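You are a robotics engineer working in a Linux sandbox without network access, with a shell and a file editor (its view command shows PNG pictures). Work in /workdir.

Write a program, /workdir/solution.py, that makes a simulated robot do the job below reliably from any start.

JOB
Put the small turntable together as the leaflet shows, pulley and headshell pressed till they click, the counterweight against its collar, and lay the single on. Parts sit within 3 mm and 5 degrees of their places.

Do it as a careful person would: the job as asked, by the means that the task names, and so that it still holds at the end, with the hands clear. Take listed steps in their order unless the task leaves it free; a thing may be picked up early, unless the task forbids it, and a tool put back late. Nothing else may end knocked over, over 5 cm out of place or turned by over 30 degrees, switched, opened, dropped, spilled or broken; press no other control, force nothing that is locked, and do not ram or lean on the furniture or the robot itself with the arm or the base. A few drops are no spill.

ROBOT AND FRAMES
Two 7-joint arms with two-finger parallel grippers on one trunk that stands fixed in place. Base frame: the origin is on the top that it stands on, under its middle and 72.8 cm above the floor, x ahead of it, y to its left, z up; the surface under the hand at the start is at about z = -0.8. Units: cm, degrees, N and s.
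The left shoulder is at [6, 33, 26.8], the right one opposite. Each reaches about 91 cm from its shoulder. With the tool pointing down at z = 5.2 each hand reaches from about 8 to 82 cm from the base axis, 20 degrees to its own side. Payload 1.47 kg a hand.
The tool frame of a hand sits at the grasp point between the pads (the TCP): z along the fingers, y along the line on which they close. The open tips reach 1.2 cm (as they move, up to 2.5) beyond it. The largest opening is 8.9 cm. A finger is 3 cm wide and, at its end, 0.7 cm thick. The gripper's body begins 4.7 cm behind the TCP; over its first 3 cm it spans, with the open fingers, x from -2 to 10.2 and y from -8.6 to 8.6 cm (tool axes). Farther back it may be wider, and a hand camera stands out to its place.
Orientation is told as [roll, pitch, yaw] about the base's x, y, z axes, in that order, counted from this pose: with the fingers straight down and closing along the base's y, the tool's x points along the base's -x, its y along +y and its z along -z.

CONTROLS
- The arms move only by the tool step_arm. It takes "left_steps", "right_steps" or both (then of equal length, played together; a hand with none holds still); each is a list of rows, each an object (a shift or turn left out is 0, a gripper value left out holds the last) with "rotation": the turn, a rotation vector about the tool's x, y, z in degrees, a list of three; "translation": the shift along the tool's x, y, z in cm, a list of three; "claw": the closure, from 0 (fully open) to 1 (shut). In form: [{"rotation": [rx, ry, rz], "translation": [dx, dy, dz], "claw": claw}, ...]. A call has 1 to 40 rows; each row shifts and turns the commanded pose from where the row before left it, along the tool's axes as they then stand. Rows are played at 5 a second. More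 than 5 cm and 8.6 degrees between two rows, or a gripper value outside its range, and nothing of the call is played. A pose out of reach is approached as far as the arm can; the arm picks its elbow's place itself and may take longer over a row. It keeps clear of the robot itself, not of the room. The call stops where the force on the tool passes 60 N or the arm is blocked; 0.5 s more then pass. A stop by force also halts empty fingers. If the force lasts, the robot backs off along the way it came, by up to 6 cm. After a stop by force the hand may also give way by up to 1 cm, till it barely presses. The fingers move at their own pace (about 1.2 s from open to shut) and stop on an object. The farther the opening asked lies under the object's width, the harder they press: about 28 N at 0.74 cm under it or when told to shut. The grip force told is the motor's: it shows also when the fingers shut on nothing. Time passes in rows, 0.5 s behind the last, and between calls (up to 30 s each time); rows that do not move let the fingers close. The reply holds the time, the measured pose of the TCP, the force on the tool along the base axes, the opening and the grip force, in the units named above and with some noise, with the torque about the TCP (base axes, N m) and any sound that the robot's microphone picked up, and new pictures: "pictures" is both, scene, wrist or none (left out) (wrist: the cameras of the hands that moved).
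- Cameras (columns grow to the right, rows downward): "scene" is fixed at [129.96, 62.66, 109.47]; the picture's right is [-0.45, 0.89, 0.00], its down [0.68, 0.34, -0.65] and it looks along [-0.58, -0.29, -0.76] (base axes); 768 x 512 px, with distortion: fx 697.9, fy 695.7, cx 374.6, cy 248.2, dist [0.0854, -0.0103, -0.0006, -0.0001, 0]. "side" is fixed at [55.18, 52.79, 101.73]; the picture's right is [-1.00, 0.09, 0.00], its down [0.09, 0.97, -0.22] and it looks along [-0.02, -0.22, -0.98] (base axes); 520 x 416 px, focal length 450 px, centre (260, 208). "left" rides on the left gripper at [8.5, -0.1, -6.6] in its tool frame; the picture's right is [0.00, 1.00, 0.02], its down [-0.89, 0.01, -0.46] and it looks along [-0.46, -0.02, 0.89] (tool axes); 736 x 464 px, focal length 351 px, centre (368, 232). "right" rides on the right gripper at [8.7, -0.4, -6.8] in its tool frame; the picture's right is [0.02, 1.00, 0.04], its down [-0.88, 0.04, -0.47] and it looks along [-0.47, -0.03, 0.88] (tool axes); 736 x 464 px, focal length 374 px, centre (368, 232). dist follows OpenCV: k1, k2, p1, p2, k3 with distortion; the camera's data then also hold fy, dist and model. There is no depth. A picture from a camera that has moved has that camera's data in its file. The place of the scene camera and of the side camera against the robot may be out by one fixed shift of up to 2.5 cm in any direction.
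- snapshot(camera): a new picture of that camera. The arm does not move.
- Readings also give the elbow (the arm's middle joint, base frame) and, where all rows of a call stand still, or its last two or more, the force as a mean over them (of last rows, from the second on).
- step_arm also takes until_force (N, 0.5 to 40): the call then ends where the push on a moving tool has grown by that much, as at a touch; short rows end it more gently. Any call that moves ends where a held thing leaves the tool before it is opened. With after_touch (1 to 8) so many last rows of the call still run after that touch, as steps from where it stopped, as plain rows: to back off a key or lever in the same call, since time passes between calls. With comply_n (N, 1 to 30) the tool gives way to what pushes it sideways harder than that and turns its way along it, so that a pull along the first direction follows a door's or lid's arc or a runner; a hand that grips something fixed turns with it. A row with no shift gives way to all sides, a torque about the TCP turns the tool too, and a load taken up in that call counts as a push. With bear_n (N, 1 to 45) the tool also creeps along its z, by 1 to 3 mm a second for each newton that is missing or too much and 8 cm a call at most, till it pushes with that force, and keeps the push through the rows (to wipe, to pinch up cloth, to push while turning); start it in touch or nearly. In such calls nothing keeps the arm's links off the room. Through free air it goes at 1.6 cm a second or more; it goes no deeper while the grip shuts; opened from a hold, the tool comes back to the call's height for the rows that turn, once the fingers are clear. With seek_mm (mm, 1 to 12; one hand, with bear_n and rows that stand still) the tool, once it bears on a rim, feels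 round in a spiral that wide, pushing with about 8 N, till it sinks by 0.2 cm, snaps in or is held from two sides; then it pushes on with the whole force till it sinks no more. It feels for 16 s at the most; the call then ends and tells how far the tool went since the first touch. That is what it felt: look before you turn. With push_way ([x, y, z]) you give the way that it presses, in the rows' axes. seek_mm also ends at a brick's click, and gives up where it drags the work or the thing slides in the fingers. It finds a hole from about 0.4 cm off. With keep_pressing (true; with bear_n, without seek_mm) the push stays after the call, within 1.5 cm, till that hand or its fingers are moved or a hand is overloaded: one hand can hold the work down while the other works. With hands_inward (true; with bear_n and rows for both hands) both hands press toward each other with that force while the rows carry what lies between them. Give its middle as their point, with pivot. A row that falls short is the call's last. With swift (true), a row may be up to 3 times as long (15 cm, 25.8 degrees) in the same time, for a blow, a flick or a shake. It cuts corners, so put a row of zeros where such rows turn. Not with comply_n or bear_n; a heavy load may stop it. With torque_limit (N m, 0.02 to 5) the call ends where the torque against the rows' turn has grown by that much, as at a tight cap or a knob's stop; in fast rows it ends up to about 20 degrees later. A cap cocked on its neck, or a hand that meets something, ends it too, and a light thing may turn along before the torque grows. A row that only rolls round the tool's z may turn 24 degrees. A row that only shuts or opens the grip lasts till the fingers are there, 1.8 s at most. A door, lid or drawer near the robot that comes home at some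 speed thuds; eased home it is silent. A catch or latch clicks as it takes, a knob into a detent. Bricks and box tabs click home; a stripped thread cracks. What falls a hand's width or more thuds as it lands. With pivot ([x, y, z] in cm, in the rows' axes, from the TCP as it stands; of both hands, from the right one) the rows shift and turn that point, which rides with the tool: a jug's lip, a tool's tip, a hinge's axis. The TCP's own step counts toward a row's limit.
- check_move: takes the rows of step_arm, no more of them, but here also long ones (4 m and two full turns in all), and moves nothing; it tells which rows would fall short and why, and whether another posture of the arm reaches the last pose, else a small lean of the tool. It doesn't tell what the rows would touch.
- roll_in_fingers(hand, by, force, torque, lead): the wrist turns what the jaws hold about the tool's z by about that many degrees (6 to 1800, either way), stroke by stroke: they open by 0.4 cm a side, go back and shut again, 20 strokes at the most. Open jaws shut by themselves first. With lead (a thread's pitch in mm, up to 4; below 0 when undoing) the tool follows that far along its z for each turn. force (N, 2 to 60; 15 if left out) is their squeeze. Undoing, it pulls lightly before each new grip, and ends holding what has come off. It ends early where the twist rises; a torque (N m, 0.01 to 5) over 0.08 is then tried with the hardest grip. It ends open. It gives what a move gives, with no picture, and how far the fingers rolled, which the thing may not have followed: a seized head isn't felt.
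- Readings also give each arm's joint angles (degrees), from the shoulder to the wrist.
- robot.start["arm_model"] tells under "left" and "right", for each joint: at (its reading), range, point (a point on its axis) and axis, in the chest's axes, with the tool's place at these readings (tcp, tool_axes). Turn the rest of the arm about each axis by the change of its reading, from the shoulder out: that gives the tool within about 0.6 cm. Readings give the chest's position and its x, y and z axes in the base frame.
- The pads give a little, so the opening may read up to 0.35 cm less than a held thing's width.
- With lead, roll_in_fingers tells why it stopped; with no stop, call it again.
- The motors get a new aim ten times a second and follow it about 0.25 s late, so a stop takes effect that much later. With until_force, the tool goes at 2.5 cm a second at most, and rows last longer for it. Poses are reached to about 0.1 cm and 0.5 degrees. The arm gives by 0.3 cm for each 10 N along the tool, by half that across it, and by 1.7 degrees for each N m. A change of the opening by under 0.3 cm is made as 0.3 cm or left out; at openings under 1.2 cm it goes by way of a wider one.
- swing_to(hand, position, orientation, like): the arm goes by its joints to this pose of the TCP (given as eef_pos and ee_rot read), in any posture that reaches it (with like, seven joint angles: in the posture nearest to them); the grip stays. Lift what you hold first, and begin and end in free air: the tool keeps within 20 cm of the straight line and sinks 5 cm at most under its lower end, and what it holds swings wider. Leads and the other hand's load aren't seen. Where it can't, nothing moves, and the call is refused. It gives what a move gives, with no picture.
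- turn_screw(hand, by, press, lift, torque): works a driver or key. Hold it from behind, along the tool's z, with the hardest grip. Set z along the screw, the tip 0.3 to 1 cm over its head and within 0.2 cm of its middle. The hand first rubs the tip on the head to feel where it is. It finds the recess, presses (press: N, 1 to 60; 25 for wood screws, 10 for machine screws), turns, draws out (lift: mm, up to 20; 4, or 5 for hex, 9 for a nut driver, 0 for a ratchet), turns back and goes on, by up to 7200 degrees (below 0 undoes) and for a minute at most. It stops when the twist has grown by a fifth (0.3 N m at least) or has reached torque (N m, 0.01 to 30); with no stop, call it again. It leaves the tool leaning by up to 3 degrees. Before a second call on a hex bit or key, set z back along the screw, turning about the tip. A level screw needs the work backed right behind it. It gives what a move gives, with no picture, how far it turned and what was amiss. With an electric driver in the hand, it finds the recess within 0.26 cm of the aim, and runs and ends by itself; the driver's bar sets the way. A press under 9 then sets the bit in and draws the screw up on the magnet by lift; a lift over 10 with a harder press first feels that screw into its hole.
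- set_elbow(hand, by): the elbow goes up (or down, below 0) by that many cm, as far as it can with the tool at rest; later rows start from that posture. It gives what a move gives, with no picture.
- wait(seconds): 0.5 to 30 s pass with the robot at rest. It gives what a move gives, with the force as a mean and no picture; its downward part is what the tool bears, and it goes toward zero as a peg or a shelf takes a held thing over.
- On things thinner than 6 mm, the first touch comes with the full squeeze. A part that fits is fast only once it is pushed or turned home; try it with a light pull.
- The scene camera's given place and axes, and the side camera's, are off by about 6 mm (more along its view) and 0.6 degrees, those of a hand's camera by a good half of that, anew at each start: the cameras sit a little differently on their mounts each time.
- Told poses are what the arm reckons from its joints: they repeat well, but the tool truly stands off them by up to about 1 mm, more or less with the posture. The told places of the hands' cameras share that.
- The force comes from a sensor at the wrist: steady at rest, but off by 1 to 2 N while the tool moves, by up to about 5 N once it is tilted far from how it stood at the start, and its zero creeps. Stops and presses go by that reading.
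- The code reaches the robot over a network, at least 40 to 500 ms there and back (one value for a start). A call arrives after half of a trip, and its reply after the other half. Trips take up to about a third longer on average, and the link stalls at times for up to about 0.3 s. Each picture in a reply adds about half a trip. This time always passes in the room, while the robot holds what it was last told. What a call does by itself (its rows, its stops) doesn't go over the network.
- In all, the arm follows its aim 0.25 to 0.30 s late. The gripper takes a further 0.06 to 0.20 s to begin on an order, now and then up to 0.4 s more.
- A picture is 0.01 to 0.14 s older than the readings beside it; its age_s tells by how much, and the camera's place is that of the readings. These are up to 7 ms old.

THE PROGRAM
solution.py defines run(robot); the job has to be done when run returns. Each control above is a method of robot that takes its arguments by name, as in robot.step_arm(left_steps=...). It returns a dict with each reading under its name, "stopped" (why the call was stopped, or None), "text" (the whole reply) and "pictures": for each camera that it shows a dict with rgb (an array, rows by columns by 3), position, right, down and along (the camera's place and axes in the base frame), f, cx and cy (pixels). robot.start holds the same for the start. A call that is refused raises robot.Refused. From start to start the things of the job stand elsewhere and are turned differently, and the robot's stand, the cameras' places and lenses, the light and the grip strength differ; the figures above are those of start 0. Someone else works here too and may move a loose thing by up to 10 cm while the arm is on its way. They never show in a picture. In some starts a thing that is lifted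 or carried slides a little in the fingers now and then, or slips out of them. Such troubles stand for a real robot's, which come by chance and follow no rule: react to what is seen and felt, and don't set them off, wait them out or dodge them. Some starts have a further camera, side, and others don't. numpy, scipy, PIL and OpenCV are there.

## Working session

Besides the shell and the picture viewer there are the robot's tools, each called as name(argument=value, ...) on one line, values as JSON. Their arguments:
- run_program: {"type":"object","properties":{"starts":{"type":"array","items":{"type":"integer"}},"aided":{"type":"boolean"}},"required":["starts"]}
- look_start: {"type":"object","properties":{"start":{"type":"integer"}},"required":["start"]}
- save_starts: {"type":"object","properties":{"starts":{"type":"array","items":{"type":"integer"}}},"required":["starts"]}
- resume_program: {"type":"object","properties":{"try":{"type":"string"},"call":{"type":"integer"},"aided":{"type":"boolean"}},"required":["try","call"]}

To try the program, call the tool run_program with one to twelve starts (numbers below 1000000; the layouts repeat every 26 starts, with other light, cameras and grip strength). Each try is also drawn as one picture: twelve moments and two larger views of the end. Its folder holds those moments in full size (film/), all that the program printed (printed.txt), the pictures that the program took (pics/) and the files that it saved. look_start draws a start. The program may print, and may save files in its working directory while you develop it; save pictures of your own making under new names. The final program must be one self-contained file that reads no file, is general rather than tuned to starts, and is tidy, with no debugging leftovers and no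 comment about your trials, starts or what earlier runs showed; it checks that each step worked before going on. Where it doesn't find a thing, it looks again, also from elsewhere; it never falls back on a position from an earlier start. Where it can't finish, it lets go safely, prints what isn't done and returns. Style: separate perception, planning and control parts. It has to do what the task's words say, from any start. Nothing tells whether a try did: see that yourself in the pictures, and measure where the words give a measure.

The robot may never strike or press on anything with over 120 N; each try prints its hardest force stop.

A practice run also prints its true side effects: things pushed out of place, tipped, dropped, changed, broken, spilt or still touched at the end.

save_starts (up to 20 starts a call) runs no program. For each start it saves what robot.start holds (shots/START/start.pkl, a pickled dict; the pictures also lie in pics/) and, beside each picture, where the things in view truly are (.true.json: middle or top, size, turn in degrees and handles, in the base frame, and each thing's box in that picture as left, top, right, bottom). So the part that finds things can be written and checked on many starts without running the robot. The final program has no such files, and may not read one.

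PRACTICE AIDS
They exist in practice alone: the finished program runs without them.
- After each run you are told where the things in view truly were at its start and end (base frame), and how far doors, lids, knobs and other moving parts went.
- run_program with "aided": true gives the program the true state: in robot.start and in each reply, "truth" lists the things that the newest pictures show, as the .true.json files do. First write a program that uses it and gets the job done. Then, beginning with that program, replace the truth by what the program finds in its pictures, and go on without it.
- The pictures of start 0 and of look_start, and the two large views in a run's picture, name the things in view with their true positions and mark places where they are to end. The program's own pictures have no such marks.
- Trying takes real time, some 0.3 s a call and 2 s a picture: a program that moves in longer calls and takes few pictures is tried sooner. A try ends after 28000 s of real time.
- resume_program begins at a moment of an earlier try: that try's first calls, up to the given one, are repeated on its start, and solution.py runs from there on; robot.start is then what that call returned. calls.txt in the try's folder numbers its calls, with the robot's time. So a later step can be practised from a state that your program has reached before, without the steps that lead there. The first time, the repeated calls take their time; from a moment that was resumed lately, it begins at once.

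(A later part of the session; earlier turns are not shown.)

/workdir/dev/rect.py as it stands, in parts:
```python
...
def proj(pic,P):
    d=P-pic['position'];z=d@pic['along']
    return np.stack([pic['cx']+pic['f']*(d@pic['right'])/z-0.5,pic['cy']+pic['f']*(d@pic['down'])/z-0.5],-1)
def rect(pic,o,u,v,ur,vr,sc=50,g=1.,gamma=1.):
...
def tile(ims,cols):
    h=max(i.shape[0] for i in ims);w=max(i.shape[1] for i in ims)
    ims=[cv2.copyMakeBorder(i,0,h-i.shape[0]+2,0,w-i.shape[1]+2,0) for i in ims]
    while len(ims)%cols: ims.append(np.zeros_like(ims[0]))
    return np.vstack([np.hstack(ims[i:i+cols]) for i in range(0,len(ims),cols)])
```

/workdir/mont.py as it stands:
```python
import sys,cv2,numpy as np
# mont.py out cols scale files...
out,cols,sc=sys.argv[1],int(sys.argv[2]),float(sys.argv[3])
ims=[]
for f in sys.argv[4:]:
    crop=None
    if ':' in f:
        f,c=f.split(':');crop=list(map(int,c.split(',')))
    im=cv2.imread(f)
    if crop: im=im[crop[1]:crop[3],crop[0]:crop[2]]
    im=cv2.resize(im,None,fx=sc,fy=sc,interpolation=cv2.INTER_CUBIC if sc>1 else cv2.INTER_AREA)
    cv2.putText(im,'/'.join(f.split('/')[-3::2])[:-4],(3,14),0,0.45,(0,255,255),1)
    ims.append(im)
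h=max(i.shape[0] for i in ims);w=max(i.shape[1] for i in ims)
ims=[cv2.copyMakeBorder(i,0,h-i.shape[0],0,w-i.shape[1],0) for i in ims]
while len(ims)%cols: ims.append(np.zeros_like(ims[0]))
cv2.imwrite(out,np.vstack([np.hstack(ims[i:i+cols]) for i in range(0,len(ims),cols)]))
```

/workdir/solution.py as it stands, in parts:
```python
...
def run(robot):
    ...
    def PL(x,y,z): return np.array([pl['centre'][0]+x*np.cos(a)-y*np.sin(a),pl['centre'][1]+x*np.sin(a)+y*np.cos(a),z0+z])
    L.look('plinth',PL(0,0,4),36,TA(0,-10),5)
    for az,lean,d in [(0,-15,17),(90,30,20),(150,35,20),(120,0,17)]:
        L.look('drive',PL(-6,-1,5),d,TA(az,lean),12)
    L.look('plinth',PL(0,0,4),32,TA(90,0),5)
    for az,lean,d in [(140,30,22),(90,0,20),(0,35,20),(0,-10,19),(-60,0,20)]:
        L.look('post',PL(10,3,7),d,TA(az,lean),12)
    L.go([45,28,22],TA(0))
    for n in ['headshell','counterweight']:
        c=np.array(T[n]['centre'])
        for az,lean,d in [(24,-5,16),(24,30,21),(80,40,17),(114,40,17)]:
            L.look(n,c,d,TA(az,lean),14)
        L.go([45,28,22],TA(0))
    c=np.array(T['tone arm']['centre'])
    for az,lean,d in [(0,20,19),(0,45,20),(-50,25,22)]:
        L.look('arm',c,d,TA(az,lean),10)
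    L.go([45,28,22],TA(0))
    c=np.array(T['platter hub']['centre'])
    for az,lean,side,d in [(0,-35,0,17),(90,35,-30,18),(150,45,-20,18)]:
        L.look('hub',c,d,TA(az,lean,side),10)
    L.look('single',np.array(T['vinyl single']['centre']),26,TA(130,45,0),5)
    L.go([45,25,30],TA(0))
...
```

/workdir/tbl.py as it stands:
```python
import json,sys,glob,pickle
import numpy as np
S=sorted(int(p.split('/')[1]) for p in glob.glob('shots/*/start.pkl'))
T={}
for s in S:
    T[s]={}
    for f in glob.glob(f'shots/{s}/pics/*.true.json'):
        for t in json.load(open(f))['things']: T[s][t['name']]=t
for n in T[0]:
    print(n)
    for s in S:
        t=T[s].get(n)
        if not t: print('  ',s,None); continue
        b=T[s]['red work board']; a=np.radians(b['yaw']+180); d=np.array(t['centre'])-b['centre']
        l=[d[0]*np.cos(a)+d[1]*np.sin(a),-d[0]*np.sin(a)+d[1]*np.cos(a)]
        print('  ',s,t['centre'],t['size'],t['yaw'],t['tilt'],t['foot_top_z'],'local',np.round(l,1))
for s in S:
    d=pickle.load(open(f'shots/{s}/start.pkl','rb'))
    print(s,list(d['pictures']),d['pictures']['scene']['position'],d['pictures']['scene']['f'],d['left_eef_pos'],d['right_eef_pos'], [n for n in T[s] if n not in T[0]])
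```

View /workdir/pics/a.png

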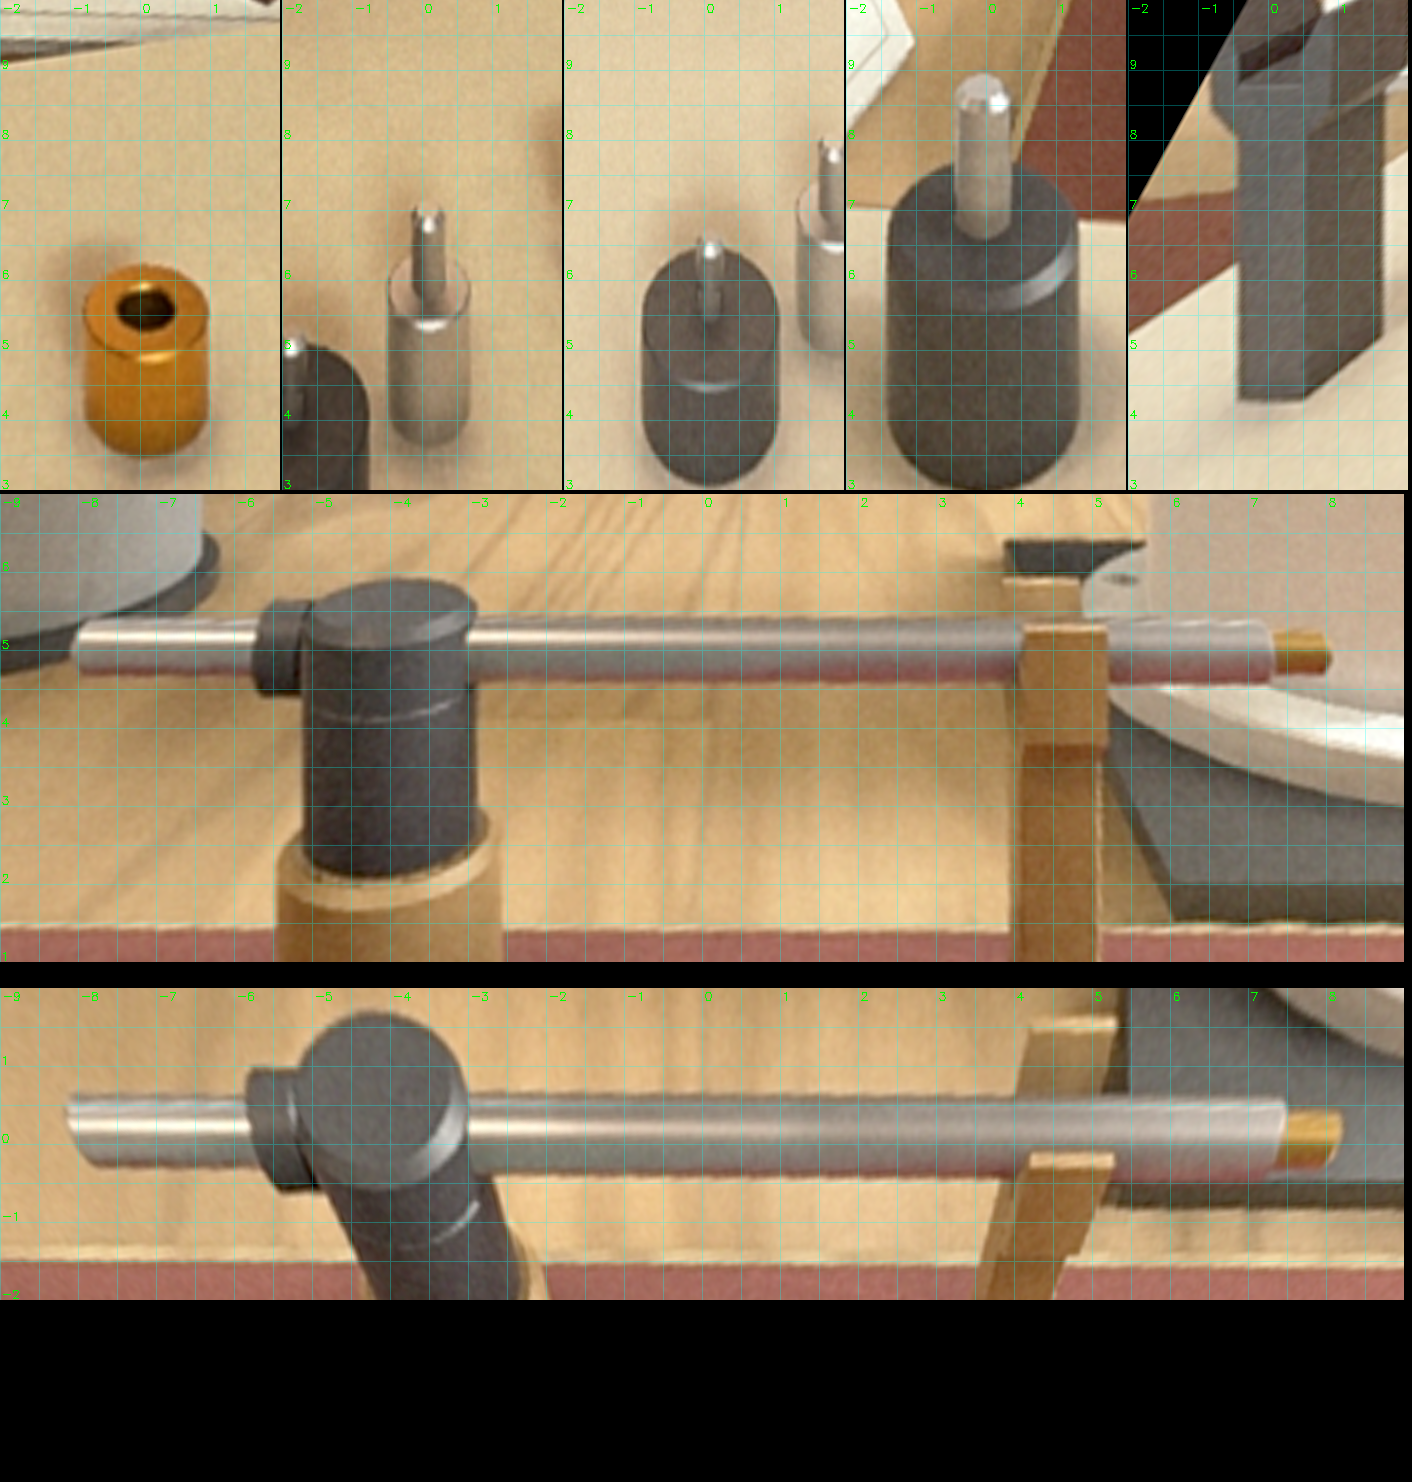

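View /workdir/pics/b.png

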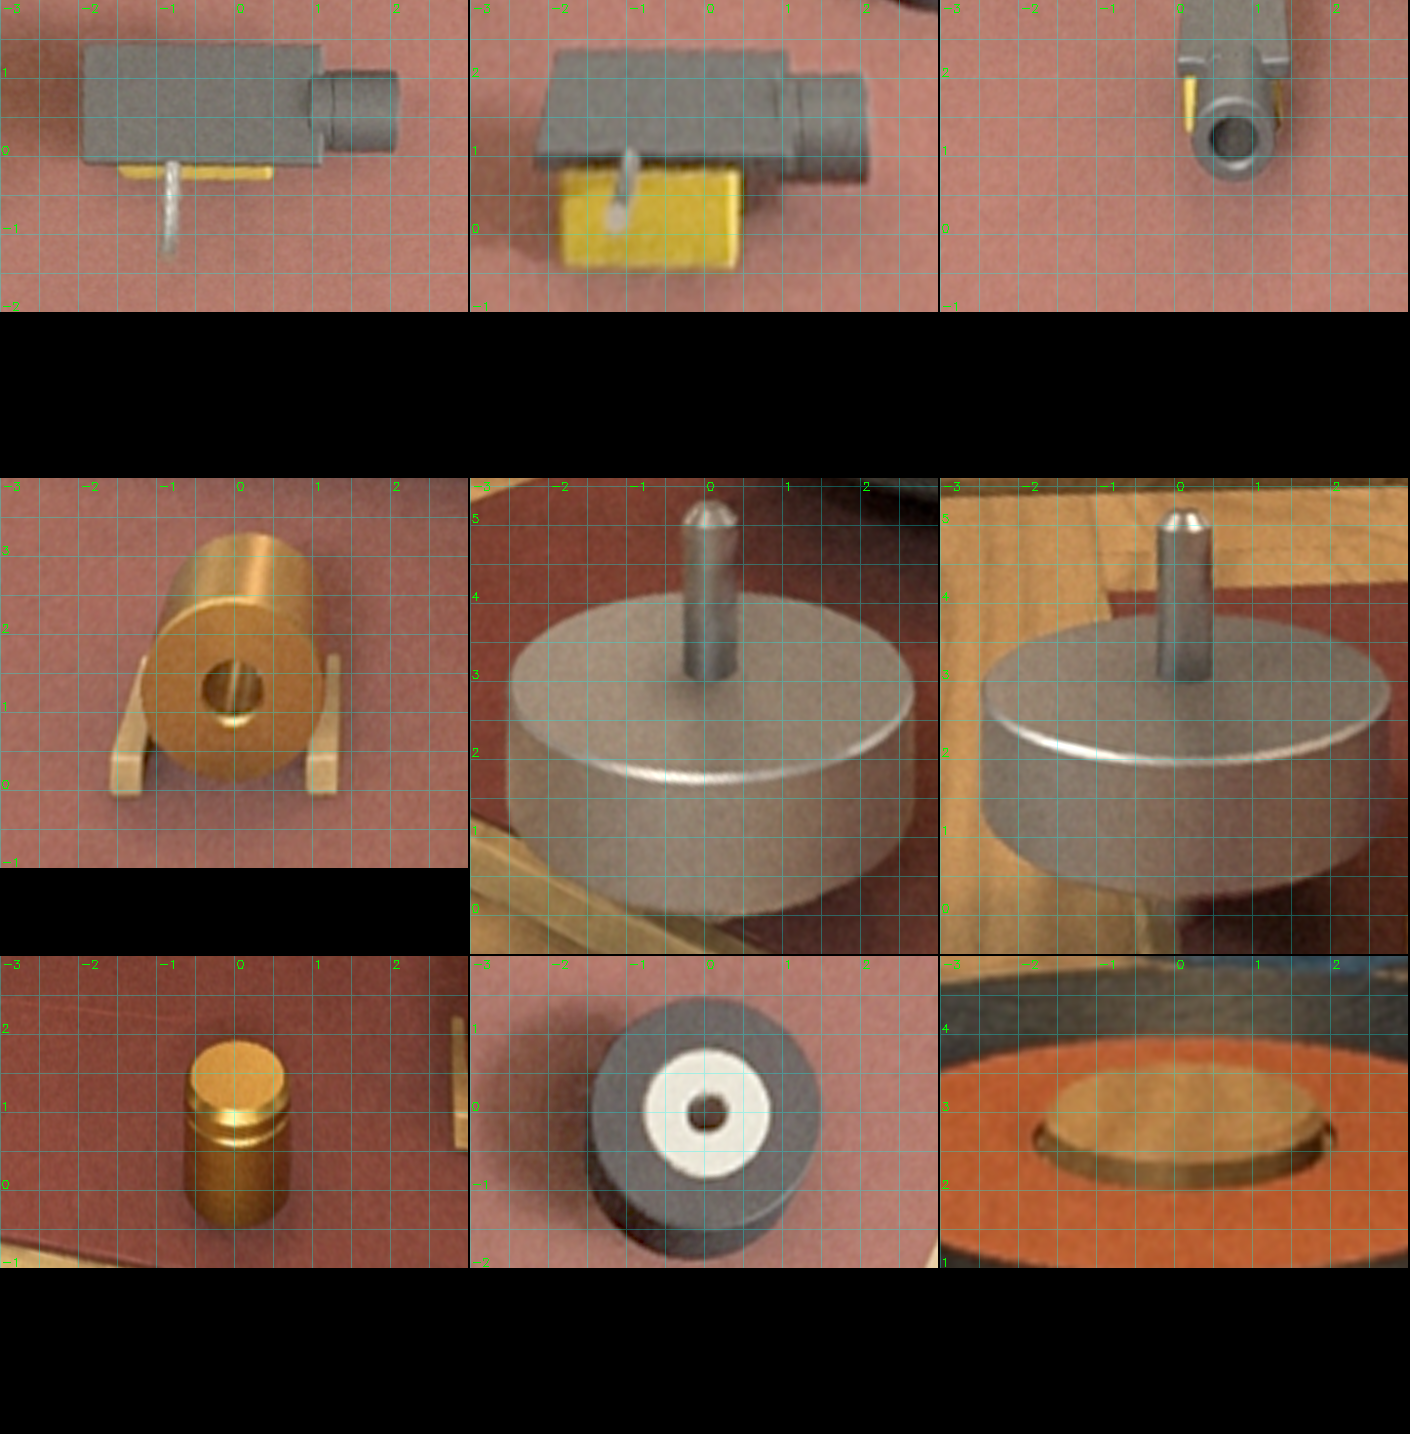

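```bash
mkdir -p /workdir/src && cd /workdir
cat > src/00_head.py <<'E'
"""Assembles the small turntable in the order of its leaflet and lays the single on.

Lengths are in cm, angles in degrees, forces in N; poses are 4 x 4 matrices in the base frame.
The file has five parts: geometry, models, perception, planning and control.
"""

from dataclasses import dataclass, field
from functools import lru_cache
from itertools import combinations, product

import cv2
import numpy as np
from scipy.optimize import least_squares
from scipy.spatial.transform import Rotation

# ======================================================================================
# Geometry
# ======================================================================================

X, Y, Z = np.eye(3)


def unit(v):
    v = np.asarray(v, float)
    return v / np.maximum(np.linalg.norm(v, axis=-1, keepdims=True), 1e-12)


def pose(rotation=None, position=(0, 0, 0)):
    result = np.eye(4)
    if rotation is not None:
        result[:3, :3] = rotation
    result[:3, 3] = position
    return result


def shift(vector):
    return pose(None, vector)


def rotation_of(vector):
    """Rotation matrix of a rotation vector in degrees."""
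    return cv2.Rodrigues(np.radians(np.asarray(vector, float)))[0]


def vector_of(rotation):
    """Rotation vector in degrees of a rotation matrix or pose."""
    return Rotation.from_matrix(rotation[:3, :3]).as_rotvec(degrees=True)


def turn(axis, angle, about=(0, 0, 0)):
    rotation = rotation_of(unit(axis) * angle)
    return pose(rotation, about - rotation @ about)


def inverse(frame):
    return pose(frame[:3, :3].T, -frame[:3, :3].T @ frame[:3, 3])


def carry(frame, points):
    """Points given in a frame, expressed in that frame's parent."""
    return np.asarray(points, float) @ frame[:3, :3].T + frame[:3, 3]


def heading(vector):
    return np.degrees(np.arctan2(vector[1], vector[0]))


def toward(angle):
    return np.array([np.cos(np.radians(angle)), np.sin(np.radians(angle)), 0.0])


def wrapped(angle):
    return (angle + 180) % 360 - 180


def angle_between(a, b):
    return np.degrees(np.arccos(np.clip(unit(a) @ unit(b), -1, 1)))


def aligning(a, b, about=(0, 0, 0)):
    """The shortest turn that takes direction a to direction b."""
    axis = np.cross(a, b)
    if np.linalg.norm(axis) < 1e-9:
        axis = np.cross(a, Y if abs(unit(a)[1]) < 0.9 else X)
    return turn(axis, angle_between(a, b), about)


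def between(start, end, share):
    """The pose at a share of the straight way from start to end."""
    rotation = rotation_of(share * vector_of(end @ inverse(start))) @ start[:3, :3]
    return pose(rotation, start[:3, 3] + share * (end[:3, 3] - start[:3, 3]))


def separation(a, b):
    """Distance and angle between two poses."""
    return np.linalg.norm(a[:3, 3] - b[:3, 3]), np.linalg.norm(vector_of(inverse(a) @ b))


E
cat > src/10_solids.py <<'E'
# ======================================================================================
# Models: the parts, their holders and the hand, made of blocks and rods
# ======================================================================================


class Solid:
    """A convex piece of a body. Its rim points each lie between two faces."""

    CREASE_WEIGHT = 0.25

    def __init__(self, frame, half, paint, bevel, traced):
        self.frame, self.unframe = frame, inverse(frame)
        self.half, self.paint, self.bevel, self.traced = np.array(half), paint, bevel, traced
        self.reach = np.linalg.norm(self.half)
        self.rim = self.face_a = self.face_b = None

    def outline(self, eye):
        """Edge points seen from the eye, their outward normals and their weights."""
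        sight = eye - self.rim
        sees_a = (sight * self.face_a).sum(1) > self.bevel
        sees_b = (sight * self.face_b).sum(1) > self.bevel
        seen = sees_a | sees_b
        crease = (sees_a & sees_b)[seen, None]
        face_a, face_b = self.face_a[seen], self.face_b[seen]
        normals = unit(np.cross(np.cross(face_a, face_b), sight[seen]))
        corner = unit(face_a + face_b)
        normals *= np.sign((normals * np.where(crease, face_a, corner)).sum(1))[:, None]
        points = self.rim[seen] + self.bevel * np.where(crease, corner, normals)
        return points, normals, np.where(crease[:, 0], self.CREASE_WEIGHT, 1.0)

    @staticmethod
    def _slab(start, rays, half):
        rays = np.where(np.abs(rays) < 1e-9, 1e-9, rays)
        a, b = (-half - start) / rays, (half - start) / rays
        return np.minimum(a, b), np.maximum(a, b)

    @staticmethod
    def _spread(half_length):
        count = int(np.clip(half_length / 0.07, 2, 12 + 2 * half_length))
        return (2 * (np.arange(count) + 0.5) / count - 1) * half_length


class Block(Solid):
    def __init__(self, low, high, paint, bevel=0.0, traced=True, frame=None):
        low, high = np.minimum(low, high), np.maximum(low, high)
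        frame = (np.eye(4) if frame is None else frame) @ shift((low + high) / 2)
        super().__init__(frame, (high - low) / 2, paint, bevel, traced)
        core, axes, rows = self.half - bevel, np.eye(3), []
        for along, sign_a, sign_b in product(range(3), (-1, 1), (-1, 1)):
            a, b = sign_a * axes[along - 2], sign_b * axes[along - 1]
            rows += [((a + b) * core + s * axes[along], a, b) for s in self._spread(core[along])]
        self.rim, self.face_a, self.face_b = np.array(rows).transpose(1, 0, 2)

    def entry(self, eye, rays):
        """How far along each ray the solid begins (infinite for a miss)."""
        near, far = self._slab(eye, rays, self.half)
        near, far = near.max(1), far.min(1)
        return np.where((near < far) & (near > 0), near, np.inf)

    def distance(self, points):
        over = np.abs(points) - self.half
        return np.linalg.norm(np.maximum(over, 0), axis=1) + np.minimum(over.max(1), 0)


class Rod(Solid):
    def __init__(self, base, axis, span, radius, paint, bevel=0.04, traced=True):
        frame = shift(base + np.mean(span) * axis) @ aligning(Z, axis)
        super().__init__(frame, (radius, radius, (span[1] - span[0]) / 2), paint, bevel, traced)
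        self.radius = radius
        angles = self._spread(np.pi * radius) / radius
        if radius > 0.5:
            angles = np.r_[angles, angles + np.pi / len(angles)]
        out = np.tile(np.c_[np.cos(angles), np.sin(angles), 0 * angles], (2, 1))
        cap = np.repeat([Z, -Z], len(angles), axis=0)
        self.rim, self.face_a, self.face_b = (out + cap) * (self.half - bevel), out, cap

    def outline(self, eye):
        points, normals, weights = super().outline(eye)
        away = np.hypot(*eye[:2])
        if away <= self.radius or self.half[2] < 0.1:
            return points, normals, weights
        spread = np.degrees(np.arccos(self.radius / away))
        heights = self._spread(self.half[2] - self.bevel)
        sides = np.repeat([toward(heading(eye) + s * spread) for s in (-1, 1)], len(heights), 0)
        flanks = sides * self.radius + np.outer(np.tile(heights, 2), Z)
        return np.r_[points, flanks], np.r_[normals, sides], np.r_[weights, np.ones(len(sides))]

    def entry(self, eye, rays):
        near, far = self._slab(eye[2], rays[:, 2], self.half[2])
        a = np.maximum((rays[:, :2] ** 2).sum(1), 1e-12)
        b = rays[:, :2] @ eye[:2]
        square = b * b - a * (eye[:2] @ eye[:2] - self.radius ** 2)
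        root = np.sqrt(np.maximum(square, 0))
        near, far = np.maximum(near, (-b - root) / a), np.minimum(far, (-b + root) / a)
        return np.where((square > 0) & (near < far) & (near > 0), near, np.inf)

    def distance(self, points):
        over = np.c_[np.hypot(points[:, 0], points[:, 1]), np.abs(points[:, 2])] - self.half[1:]
        return np.linalg.norm(np.maximum(over, 0), axis=1) + np.minimum(over.max(1), 0)


class Spot(Rod):
    """A round mark on a face: a label or the mouth of a hole."""

    def __init__(self, centre, normal, radius, paint):
        super().__init__(np.array(centre, float), normal, (0, 0.002 / radius), radius, paint, 0)

    def outline(self, eye):
        front = (self.face_b[:, 2] > 0) & (unit(eye)[2] > 0.2)
        points, out = self.rim[front], self.face_a[front]
        normals = unit(np.cross(np.cross(Z, out), eye - points))
        return points, normals, np.ones(len(points))


@dataclass
class Body:
    """A rigid thing at a pose."""

    name: str
    solids: tuple
    frame: np.ndarray = field(default_factory=pose)

    @property
    def position(self):
        return self.frame[:3, 3]

    @property
    def up(self):
        return self.frame[:3, 2]

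    @property
    def middle(self):
        """The centre of its main solid."""
        return carry(self.frame, self.solids[0].frame[:3, 3])

    def at(self, frame):
        return Body(self.name, self.solids, frame)

    def distance(self, points):
        local = carry(inverse(self.frame), points)
        return np.min([s.distance(carry(s.unframe, local)) for s in self.solids], axis=0)


E
cat > src/12_models.py <<'E'
ORIGIN = np.zeros(3)

# Seats in the plinth's frame, whose origin lies under its middle.
DECK = 4.1
BEARING = np.array([-3.5, 0.0, 5.6])
IDLER_POST = np.array([-6.9, -2.38, 5.9])
MOTOR = np.array([-8.75, -3.67, 5.5])
ARM_POST = np.array([9.5, 6.2, 6.7])
ARM_REST = np.array([9.5, -2.6, 0.0])

# The tone arm's frame: origin under its pivot, x along the tube toward the headshell.
TUBE = np.array([0.0, 0.0, 2.35])
COLLAR_FACE, STUB_END, TUBE_END, PLUG_END = -1.6, -3.8, 11.4, 12.2

# The hub's frame has its origin under its disc; the headshell's lies in its socket's mouth.
HUB_HEIGHT, SHAFT_LENGTH, SPINDLE_TOP = 1.6, 1.3, 3.9
PLATTER_HEIGHT = 1.0
HEADSHELL_FOOT = -1.6

# Holders in the board's frame, whose origin lies in the middle of its top.
BOARD_HALF, BOARD_HEIGHT = np.array([39.0, 15.0]), 0.9
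PLATTER_STAND = np.array([-24.2, -3.8, 2.2])
SINGLE_STAND = np.array([25.8, -3.8, 2.5])
ARM_STAND = np.array([-36.2, -3.1, 2.6])
HUB_STAND = np.array([20.0, 11.2, 1.8])
CRADLE = np.array([-10.9, 11.2, 0.0])
STAND_RADIUS = 3.0


def post(top, radius, paint, foot=DECK, **options):
    return Rod(top, Z, (foot - top[2], 0), radius, paint, **options)


SOLIDS = {
    "plinth": (
        Block((-13, -9.5, 4.0), (13, 9.5, DECK), "cream"),
        Block((-13.5, -10, 0), (13.5, 10, 4.0), "wood", traced=False),
        post(BEARING, 0.9, "brass"),
        Spot(BEARING, Z, 0.44, "hole"),
        post(IDLER_POST, 0.6, "steel"),
        Rod(IDLER_POST, Z, (-0.2, 1.1), 0.25, "steel", 0.12),
        post(MOTOR, 1.0, "black"),
        Rod(MOTOR, Z, (-0.2, 1.0), 0.2, "steel", 0.1),
        post(ARM_POST, 1.4, "black", DECK - 0.15, bevel=0.15),
        Rod(ARM_POST, Z, (-0.2, 1.9), 0.4, "steel", 0.15),
        Block(ARM_REST + (-0.5, -0.5, DECK), ARM_REST + (0.5, 0.5, 8.2), "black"),
        Block(ARM_REST + (-0.9, -0.5, 8.0), ARM_REST + (0.9, 0.5, 9.8), "black", traced=False),
    ),
    "pulley": (Rod(ORIGIN, Z, (0, 1.4), 0.7, "brass", 0.1),),
    "idler": (
        Rod(ORIGIN, Z, (0, 1.0), 1.5, "black", 0.08),
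        Spot(Z, Z, 0.8, "white"),
        Spot(Z, Z, 0.28, "hole"),
    ),
    "hub": (
        Rod(ORIGIN, Z, (0, HUB_HEIGHT), 2.6, "steel", 0.08),
        Rod(ORIGIN, Z, (1.3, SPINDLE_TOP), 0.35, "steel", 0.2),
        Rod(ORIGIN, Z, (-SHAFT_LENGTH, 0.2), 0.4, "steel", 0.1),
    ),
    "platter": (
        Rod(ORIGIN, Z, (0, PLATTER_HEIGHT), 7.5, "teal", 0.08),
        Spot(PLATTER_HEIGHT * Z, Z, 0.4, "hole"),
    ),
    "tone arm": (
        Rod(ORIGIN, Z, (0, 3.0), 1.1, "black", 0.1),
        Rod(TUBE, X, (0, TUBE_END), 0.4, "steel"),
        Rod(TUBE, X, (TUBE_END - 0.2, PLUG_END), 0.25, "brass", 0.1),
        Rod(TUBE, X, (COLLAR_FACE, 0), 0.6, "black"),
        Rod(TUBE, X, (STUB_END, 0), 0.35, "steel", 0.1),
    ),
    "counterweight": (
        Rod(ORIGIN, Z, (-0.8, 0.8), 1.2, "brass", 0.08),
        Spot(0.8 * Z, Z, 0.39, "hole"),
        Spot(-0.8 * Z, -Z, 0.39, "hole"),
    ),
    "headshell": (
        Block((1.0, -0.75, 0.0), (4.2, 0.75, 0.3), "black"),
        Rod(ORIGIN, X, (0, 1.2), 0.55, "black"),
        Block((1.7, -0.65, HEADSHELL_FOOT), (3.9, 0.65, 0.0), "yellow", 0.05),
        Rod(np.array([3.0, 0, 0.3]), Y, (0.7, 2.2), 0.1, "steel"),
    ),
    "adaptor": (
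        Rod(ORIGIN, Z, (0, 1.4), 1.85, "steel", 0.08),
        Spot(1.4 * Z, Z, 0.39, "hole"),
    ),
    "single": (
        Rod(ORIGIN, Z, (0, 0.18), 8.75, "black"),
        Spot(0.18 * Z, Z, 4.3, "orange"),
        Spot(0.18 * Z, Z, 1.9, "hole"),
    ),
    "board": (
        Block((*-BOARD_HALF + 0.3, -0.05), (*BOARD_HALF - 0.3, 0), "red"),
        Block((*-BOARD_HALF, -BOARD_HEIGHT), (*BOARD_HALF, -0.06), "wood", traced=False),
        post(PLATTER_STAND, STAND_RADIUS, "wood", 0, traced=False),
        post(SINGLE_STAND, STAND_RADIUS, "wood", 0, traced=False),
        Rod(SINGLE_STAND, Z, (0, 0.5), 1.75, "wood"),
        post(ARM_STAND, 1.4, "wood", 0),
        Rod(ARM_STAND, Z, (0, 1.9), 0.4, "wood", traced=False),
        Block(ARM_STAND + (-0.9, 8.3, -2.6), ARM_STAND + (0.9, 9.3, 3.0), "wood", traced=False),
        post(HUB_STAND, 1.3, "wood", 0),
        Block(CRADLE + (-1.5, -1.1, 0), CRADLE + (-1.1, 1.1, 0.6), "wood"),
        Block(CRADLE + (1.1, -1.1, 0), CRADLE + (1.5, 1.1, 0.6), "wood"),
    ),
}


def model(name, frame):
    return Body(name, SOLIDS[name], frame)


MAX_OPENING = 8.89


def tip_reach(opening):
    """How far the fingertips stand beyond the TCP; they swing on 5.5 cm links."""
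    return np.sqrt(5.5 ** 2 - (opening / 2 - 0.9) ** 2) - 3.0


@lru_cache(maxsize=None)
def hand_solids(opening):
    """The fingers (first six), then the knuckles, housing and camera, in the tool frame."""
    pad, tip = opening / 2, tip_reach(opening)
    knuckle = np.interp(opening, (0, 2.2, 5.3, MAX_OPENING), (5.1, 6.15, 7.5, 8.6))
    knuckle_z = np.interp(opening, (0, 2.2, 5.3, MAX_OPENING), (-4.0, -4.3, -5.1, -6.5))
    pieces = [((-1.5, pad, tip - 3.9), (1.5, pad + 0.65, tip)),
              ((-1.0, pad + 0.6, tip - 3.9), (1.0, pad + 1.35, tip - 1.15)),
              ((-1.7, pad + 0.3, -5.0), (1.7, pad + 1.8, tip - 3.9)),
              ((-1.5, pad + 1.5, -6.0), (1.5, pad + 3.0, tip - 5.4)),
              ((-1.0, 3.0, -8.0), (1.0, knuckle, knuckle_z))]
    boxes = [(np.multiply(low, (1, side, 1)), np.multiply(high, (1, side, 1)))
             for low, high in pieces for side in (-1, 1)]
    boxes += [((-2.4, -5.15, -15), (3.9, 5.15, -4.7)), ((-5.8, -2.2, -15), (-2.0, 2.2, -7.8)),
              ((6.8, -2.6, -10.5), (12.0, 2.6, -5.6)), ((3.5, -1.0, -13), (8.0, 1.0, -9.0))]
    return tuple(Block(low, high, "black", traced=False) for low, high in boxes)


E
cat > src/20_vision.py <<'E'
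# ======================================================================================
# Perception: pictures, and fitting the models' edges to them
# ======================================================================================


class Mount:
    """The small error of a camera's told place, as a pose in the camera's own axes."""

    def __init__(self):
        self.correction = np.eye(4)


class View:
    """One picture with its camera, and the fingers that stand in it."""

    def __init__(self, picture, mount, fingers=()):
        self.rgb = np.ascontiguousarray(picture["rgb"][..., :3], np.uint8)
        self.smooth = cv2.GaussianBlur(self.rgb.astype(np.float32), (0, 0), 0.7)
        axes = np.column_stack([picture[key] for key in ("right", "down", "along")])
        self.told = pose(Rotation.from_matrix(axes).as_matrix(), picture["position"])
        self.focal = np.array([picture["f"], picture.get("fy", picture["f"])])
        self.centre = np.array([picture["cx"], picture["cy"]]) - 0.5
        self.distortion = picture.get("dist")
        self.size = np.array(self.rgb.shape[1::-1])
        self.mount, self.fingers = mount, list(fingers)
        self.maps = {}

    @property
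    def frame(self):
        return self.told @ self.mount.correction

    @property
    def eye(self):
        return self.frame[:3, 3]

    def project(self, points):
        local = carry(inverse(self.frame), points)
        flat = np.clip(local[..., :2] / np.maximum(local[..., 2:], 1e-3), -3, 3)
        if self.distortion is not None:
            k1, k2, p1, p2, k3 = self.distortion
            x, y = flat[..., :1], flat[..., 1:]
            r2 = np.minimum(x * x + y * y, 1.5)
            flat = flat * (1 + r2 * (k1 + r2 * (k2 + r2 * k3)) + 2 * (p1 * y + p2 * x))
            flat = flat + r2 * np.array([p2, p1])
        return flat * self.focal + self.centre

    def shows(self, pixels, border=3):
        return np.all((pixels >= border) & (pixels <= self.size - 1 - border), axis=-1)

    def scale(self, point):
        """Pixels per cm at a point."""
        return self.focal[0] / np.linalg.norm(point - self.eye)


def sample(image, pixels):
    """The image's values at a two-dimensional array of pixel positions."""
    return cv2.remap(image, pixels.astype(np.float32), None, cv2.INTER_LINEAR,
                     borderMode=cv2.BORDER_REPLICATE)


def cast(eye, rays, bodies):
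    """For unit rays from the eye: the distance to the first solid met, and its paint."""
    depth, paint = np.full(len(rays), np.inf), np.full(len(rays), "", "U8")
    axis = unit(rays.sum(0))
    spread = np.arccos(np.clip((rays @ axis).min(initial=1), -1, 1))
    for body in bodies:
        for solid in body.solids:
            frame = body.frame @ solid.frame
            offset = frame[:3, 3] - eye
            away = np.sqrt(offset @ offset)
            if away > solid.reach:
                if offset @ axis < away * np.cos(min(spread + np.arcsin(solid.reach / away), 3)):
                    continue
            hit = solid.entry(-offset @ frame[:3, :3], rays @ frame[:3, :3])
            nearer = hit < depth
            depth[nearer], paint[nearer] = hit[nearer], solid.paint
    return depth, paint


def visible_edges(body, eye, others=()):
    """The body's edge points that can show from the eye, with normals and weights."""
    pieces = []
    for solid in body.solids:
        if solid.traced:
            frame = body.frame @ solid.frame
            points, normals, weights = solid.outline(carry(inverse(frame), eye))
            pieces.append((carry(frame, points), normals @ frame[:3, :3].T, weights,
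                           np.full(len(points), solid.paint, "U8")))
    points, normals, weights, paints = map(np.concatenate, zip(*pieces))
    away = np.linalg.norm(points - eye, axis=1)
    rays = unit(points + 0.02 * normals - eye)
    depth, behind = cast(eye, rays, [body, *others])
    keep = (depth > away - 0.12) & ~((paints == "black") & (behind == "black"))
    for side in (-0.12, 0.12) if others else ():
        keep &= cast(eye, unit(points + side * normals - eye), others)[0] > away - 0.5
    return points[keep], normals[keep], weights[keep]


@dataclass
class EdgeMatch:
    """Model edge points of one view and how far off (px) the picture's edges lie."""

    points: np.ndarray
    slopes: np.ndarray
    weights: np.ndarray
    offsets: np.ndarray
    clarity: np.ndarray


def match_edges(view, edges, reach):
    """Looks along each edge point's normal, within reach (px), for the picture's edge."""
    points, normals, weights = edges
    inside = view.shows(view.project(points))
    points, normals, weights = points[inside], normals[inside], weights[inside]
    if len(points) < 4:
        return None
    pixels = view.project(points)
    jacobian = np.stack([view.project(points + 0.01 * axis) - pixels for axis in (X, Y, Z)], 2)
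    along = unit(np.einsum("nij,nj->ni", jacobian, np.cross(normals, points - view.eye)))
    across = along[:, ::-1] * (1, -1)
    steps = np.arange(-reach - 1.5, reach + 1.51, 0.5)
    line = pixels[:, None] + steps[:, None] * across[:, None]
    left, middle, right = (sample(view.smooth, line + s * along[:, None]) for s in (-1, 0, 1))
    profile = (left + middle + right) / 3
    strength = np.linalg.norm(profile[:, 2:] - profile[:, :-2], axis=2)
    sideways = np.linalg.norm(right - left, axis=2)[:, 2:-2] / 2
    before, here, after = strength[:, :-2], strength[:, 1:-1], strength[:, 2:]
    clear = np.maximum(here - 1.5 * sideways - 2.0, 0)
    clear = clear / (clear + 6) * ((here >= before) & (here > after))
    rows = np.arange(len(points))
    best = rows, np.argmax(clear * np.exp(-0.7 * (steps[2:-2] / reach) ** 2), axis=1)
    bend = np.minimum(before[best] - 2 * here[best] + after[best], -1e-6)
    offsets = steps[2:-2][best[1]] + np.clip(0.25 * (before[best] - after[best]) / bend, -0.3, 0.3)
    slopes = np.einsum("ni,nij->nj", across, jacobian) / 0.01
    return EdgeMatch(points, slopes, weights, offsets, clear[best])


def twist_rows(match, frame):
    """How the edge offsets answer to a shift (cm) and turn (degrees) in a frame's axes."""
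    moments = np.radians(np.cross(match.points - frame[:3, 3], match.slopes))
    return np.c_[match.slopes @ frame[:3, :3], moments @ frame[:3, :3]]


def twisted(twist):
    return pose(rotation_of(twist[3:]), twist[:3])


def robust_step(rows, offsets, weights, freedom, so_far, tolerance):
    """The least-squares step that discounts outliers; freedom is each unknown's spread."""
    stiffness = 1 / np.maximum(freedom, 1e-4) ** 2
    step = np.zeros(rows.shape[1])
    for width in (3, 2, 1, 1):
        trust = weights / (1 + ((offsets - rows @ step) / (width * tolerance)) ** 2) ** 2
        weighted = rows.T * (trust / (4 * tolerance ** 2))
        step = np.linalg.solve(weighted @ rows + np.diag(stiffness),
                               weighted @ offsets - stiffness * so_far)
    return step


FREE = (1, 1, 1, 15, 15, 15)
LEVEL = (1, 1, 1, 0, 0, 15)
SLIDING = (1, 1, 0, 0, 0, 15)


def fit(body, views, freedom, others=(), reaches=(5, 3, 2, 1.5), axes=None):
    """Moves the body till its edges lie on the pictures'.

    Freedom tells how far it may shift and turn along the given axes (the base's by default).
    """
    frame = shift(body.middle) if axes is None else axes
    start, twist = inverse(frame) @ body.frame, np.zeros(6)
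    for reach in reaches:
        matches = [match_edges(view, visible_edges(body, view.eye, [*others, *view.fingers]), reach)
                   for view in views]
        matches = [match for match in matches if match]
        if not matches:
            break
        moved = frame @ shift(twist[:3])
        twist += robust_step(np.concatenate([twist_rows(m, moved) for m in matches]),
                             np.concatenate([m.offsets for m in matches]),
                             np.concatenate([m.weights * m.clarity for m in matches]),
                             np.array(freedom, float), twist, reach / 3)
        body = body.at(frame @ twisted(twist) @ start)
    return body


def edge_support(body, views, others=(), tolerance=1.0):
    """The share of the body's visible edges that the pictures confirm."""
    found = total = 0.0
    for view in views:
        match = match_edges(view, visible_edges(body, view.eye, [*others, *view.fingers]), 2)
        if match:
            close = np.exp(-0.5 * (match.offsets / tolerance) ** 2)
            found += match.weights @ (np.minimum(match.clarity / 0.4, 1) * close)
            total += match.weights.sum()
    return found / (total + 3)


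def calibrate_by_texture(views):
    """Corrects the views' shared mount so that the rays to matched spots meet."""
    sift, matcher = cv2.SIFT_create(1500, contrastThreshold=0.02), cv2.BFMatcher()
    spots = [sift.detectAndCompute(cv2.cvtColor(v.rgb, cv2.COLOR_RGB2GRAY), None) for v in views]
    pairs = np.array([(i, j, *spots[i][0][best.queryIdx].pt, *spots[j][0][best.trainIdx].pt)
                      for i, j in combinations(range(len(views)), 2)
                      if min(len(spots[i][0]), len(spots[j][0])) > 1
                      for best, second in matcher.knnMatch(spots[i][1], spots[j][1], k=2)
                      if best.distance < 0.7 * second.distance]).reshape(-1, 6)
    told = np.array([view.told for view in views])

    def misses(twist, pairs):
        frames, ends = told @ twisted(twist), []
        for index, pixels in ((pairs[:, 0], pairs[:, 2:4]), (pairs[:, 1], pairs[:, 4:])):
            frame = frames[index.astype(int)]
            local = np.c_[(pixels - 0.25 - views[0].centre) / views[0].focal, np.ones(len(pairs))]
            ends.append((frame[:, :3, 3], np.einsum("nij,nj->ni", frame[:, :3, :3], unit(local))))
        (eye_a, a), (eye_b, b) = ends
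        base = eye_b - eye_a
        lever = np.sqrt((np.cross(a, base) ** 2 + np.cross(b, base) ** 2).sum(1) + 1e-9)
        return np.r_[views[0].focal[0] * (np.cross(a, b) * base).sum(1) / lever, twist]

    moved = np.linalg.norm(pairs[:, 2:4] - pairs[:, 4:], axis=1) > 3
    pairs = pairs[moved & (np.abs(misses(np.zeros(6), pairs)[:-6]) < 15)]
    twist = np.zeros(6)
    for loss, width in (("soft_l1", 1.0), ("cauchy", 0.5)):
        twist = least_squares(misses, twist, args=(pairs,), loss=loss, f_scale=width).x
    views[0].mount.correction = twisted(twist)


def calibrate_by_edges(views, bodies, freedom, reaches=(3, 2, 1.5, 1.5), others=()):
    """Fits the views' shared mount and the bodies together; returns the moved bodies."""
    mount, bodies = views[0].mount, list(bodies)
    spreads = np.r_[np.ones(6), np.tile(freedom, len(bodies))]
    total = np.zeros(len(spreads))
    for reach in reaches:
        rows, offsets, weights = [], [], []
        for view, (index, body) in product(views, enumerate(bodies, 1)):
            around = [b for b in bodies if b is not body] + [*others, *view.fingers]
            match = match_edges(view, visible_edges(body, view.eye, around), reach)
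            if match:
                block = np.zeros((len(match.points), len(spreads)))
                block[:, :6] = -twist_rows(match, view.frame)
                block[:, 6 * index:6 * index + 6] = twist_rows(match, shift(body.middle))
                rows.append(block)
                offsets.append(match.offsets)
                weights.append(match.weights * match.clarity)
        if not rows:
            break
        step = robust_step(*map(np.concatenate, (rows, offsets, weights)), spreads, total, reach / 3)
        total += step
        mount.correction = mount.correction @ twisted(step[:6])
        bodies = [b.at(shift(b.middle) @ twisted(twist) @ shift(-b.middle) @ b.frame)
                  for b, twist in zip(bodies, step[6:].reshape(-1, 6))]
    return bodies


E
cat > build.sh <<'E'
#!/bin/bash
cd /workdir; cat src/[0-9]*.py > dev/lib.py; cat src/[0-9]*.py "$@" > solution.py
E
chmod +x build.sh; ./build.sh
cat > dev/viz.py <<'E'
from lib import *
from rect import tile,rect
import pickle
np.set_printoptions(precision=3,suppress=True,linewidth=200)
def overlay(view,bodies,others=(),centre=None,half=None,out=360,gamma=.8,label=None):
    E=[visible_edges(b,view.eye,[*[o for o in bodies if o is not b],*others,*view.fingers]) for b in bodies]
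    P=np.concatenate([e[0] for e in E]);W=np.concatenate([e[2] for e in E]);uv=view.project(P)
    if centre is None:
        s=1.;o=np.zeros(2);size=tuple(int(v) for v in view.size)
    else:
        c=view.project(np.array(centre,float));h=half*view.scale(np.array(centre));s=out/2/h;o=c-h;size=(out,out)
    im=cv2.warpAffine(np.ascontiguousarray(view.rgb[...,::-1]),np.array([[s,0,-s*o[0]],[0,s,-s*o[1]]]),size,flags=cv2.INTER_CUBIC)
    im=(255*(im/255.)**gamma).astype(np.uint8)
    for p,w in zip((uv-o)*s,W):
        if abs(p).max()<5000: cv2.circle(im,(int(p[0]*8),int(p[1]*8)),7,(0,255,0) if w>.5 else (255,128,0),-1,cv2.LINE_AA,3)
    if label: cv2.putText(im,str(label),(3,14),0,.45,(0,255,255),1)
    return im
def fit_dims(make,x0,items,names=None,reaches=(4,3,2,1.5,1.5),sig=.15):
    """items: list of [frame, views, freedom, others]; joint fit of dimensions and poses"""
    x=np.array(x0,float);n=len(x);sp=np.r_[np.ones(n)*sig,np.concatenate([it[2] for it in items])];tot=np.zeros(len(sp))
    for reach in reaches:
        S=make(*x);Sd=[make(*(x+1e-3*np.eye(n)[k])) for k in range(n)];R=[];O=[];W=[]
        for i,(fr,views,_,others) in enumerate(items):
            for si,s in enumerate(S):
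                if not s.traced: continue
                b=Body('x',(s,),fr);rest=Body('r',tuple(t for t in S if t is not s),fr)
                for v in views:
                    e=visible_edges(b,v.eye,[*others,*v.fingers])
                    if len(e[0])==0: continue
                    d,pt=cast(v.eye,unit(e[0]+.02*e[1]-v.eye),[rest]);k=(d>np.linalg.norm(e[0]-v.eye,axis=1)-.12)&~((pt=='black')&(s.paint=='black'))
                    m=match_edges(v,[a[k] for a in e],reach)
                    if not m: continue
                    B=np.zeros((len(m.points),len(sp)));B[:,n+6*i:n+6*i+6]=twist_rows(m,shift(fr[:3,3]))
                    loc=carry(inverse(fr@s.frame),m.points)/s.half
                    for k in range(n):
                        t=Sd[k][si];B[:,k]=((carry(fr@t.frame,loc*t.half)-m.points)*m.slopes).sum(1)/1e-3
                    R.append(B);O.append(m.offsets);W.append(m.weights*m.clarity)
        st=robust_step(*map(np.concatenate,(R,O,W)),sp,tot,reach/3);tot+=st;x+=st[:n]
        for i,it in enumerate(items): it[0]=shift(it[0][:3,3])@twisted(st[n+6*i:n+6*i+6])@shift(-it[0][:3,3])@it[0]
    print({k:round(float(v),3) for k,v in zip(make.__code__.co_varnames,x)},'med',np.median(np.abs(np.concatenate(O))[np.concatenate(W)>.2]).round(2))
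    return x
E
cat > /tmp/a.py <<'E'
import sys;sys.path.insert(0,'dev')
from viz import *
import time
Ll=pickle.load(open('runs/004_start1/log.pkl','rb'))[0]
m=Mount();V=[View(l[1],m,[Body('f',hand_solids(l[5])[:6],pose(l[3],l[2]))]) for l in Ll]
t=time.time();calibrate_by_texture(V[:11]);print(m.correction[:3,3],vector_of(m.correction),time.time()-t)
B=[model('plinth',shift((54.4,13.3,.3))@turn(Z,-170)),model('platter',shift((30.1,14.4,2.5))),model('single',shift((80.1,14.1,2.8))),model('idler',shift((26.5,29.2,.3))),model('adaptor',shift((56.2,29.6,.3))),model('pulley',shift((47.6,31.4,.3))),model('hub',shift((78.4,32.4,1.6))),
model('tone arm',shift((18.1,15,2.9))@turn(Z,90)),model('counterweight',shift((43.5,29.3,1.5))@turn(X,90)),model('headshell',shift((33.1,28.2,1.9))@turn(Z,-66)@shift((-2.1,-.72,0))),model('board',shift((54.3,18,.3)))]
B=calibrate_by_edges(V[:26],B,LEVEL,(4,3,2,1.5));print(m.correction[:3,3],vector_of(m.correction),time.time()-t)
for b in B: print(b.name,b.position,heading(b.frame[:3,0]).round(2),edge_support(b,V[:26],[o for o in B if o is not b]).round(2))
pickle.dump((m.correction,{b.name:b.frame for b in B}),open('dev/geo1b.pkl','wb'))
D={b.name:b for b in B};pl=D['plinth'].frame
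ims=[overlay(V[k],B,centre=c,half=h) for k,c,h in [(2,carry(pl,IDLER_POST),4.5),(4,carry(pl,IDLER_POST),4.5),(8,carry(pl,ARM_POST),4),(6,carry(pl,ARM_REST+7*Z),4),(11,D['headshell'].middle,3),(12,D['headshell'].middle,3),(13,D['headshell'].middle,3),(17,D['counterweight'].middle,3),(22,D['hub'].middle,7),(24,D['hub'].middle,7),(19,D['tone arm'].middle,5),(19,D['tone arm'].middle+9*Y,5),(25,D['single'].middle,10),(0,carry(pl,(-13,9,4)),4),(12,D['platter'].middle,10),(11,D['idler'].middle,3)]]
cv2.imwrite('pics/a.png',tile(ims,4))
E
python3 /tmp/a.py
```

```text
[-0.258  0.401  0.222] [ 0.198 -0.194 -0.224] 3.0825414657592773
[-0.286  0.39   0.204] [ 0.132 -0.139 -0.099] 10.33565354347229
plinth [54.348 13.247  0.38 ] -170.09 0.68
platter [30.042 14.363  2.524] 0.88 0.88
single [80.011 14.004  2.794] -2.14 0.68
idler [26.489 29.213  0.311] 0.58 0.89
adaptor [56.174 29.553  0.302] 0.3 0.77
pulley [47.591 31.307  0.294] 0.31 0.74
hub [78.375 32.269  1.844] 0.66 0.61
tone arm [18.057 15.245  2.996] 89.48 0.67
counterweight [43.458 29.245  1.508] -0.26 0.67
headshell [31.581 29.894  1.887] -67.41 0.41
board [54.256 17.884  0.252] -0.34 0.52
```

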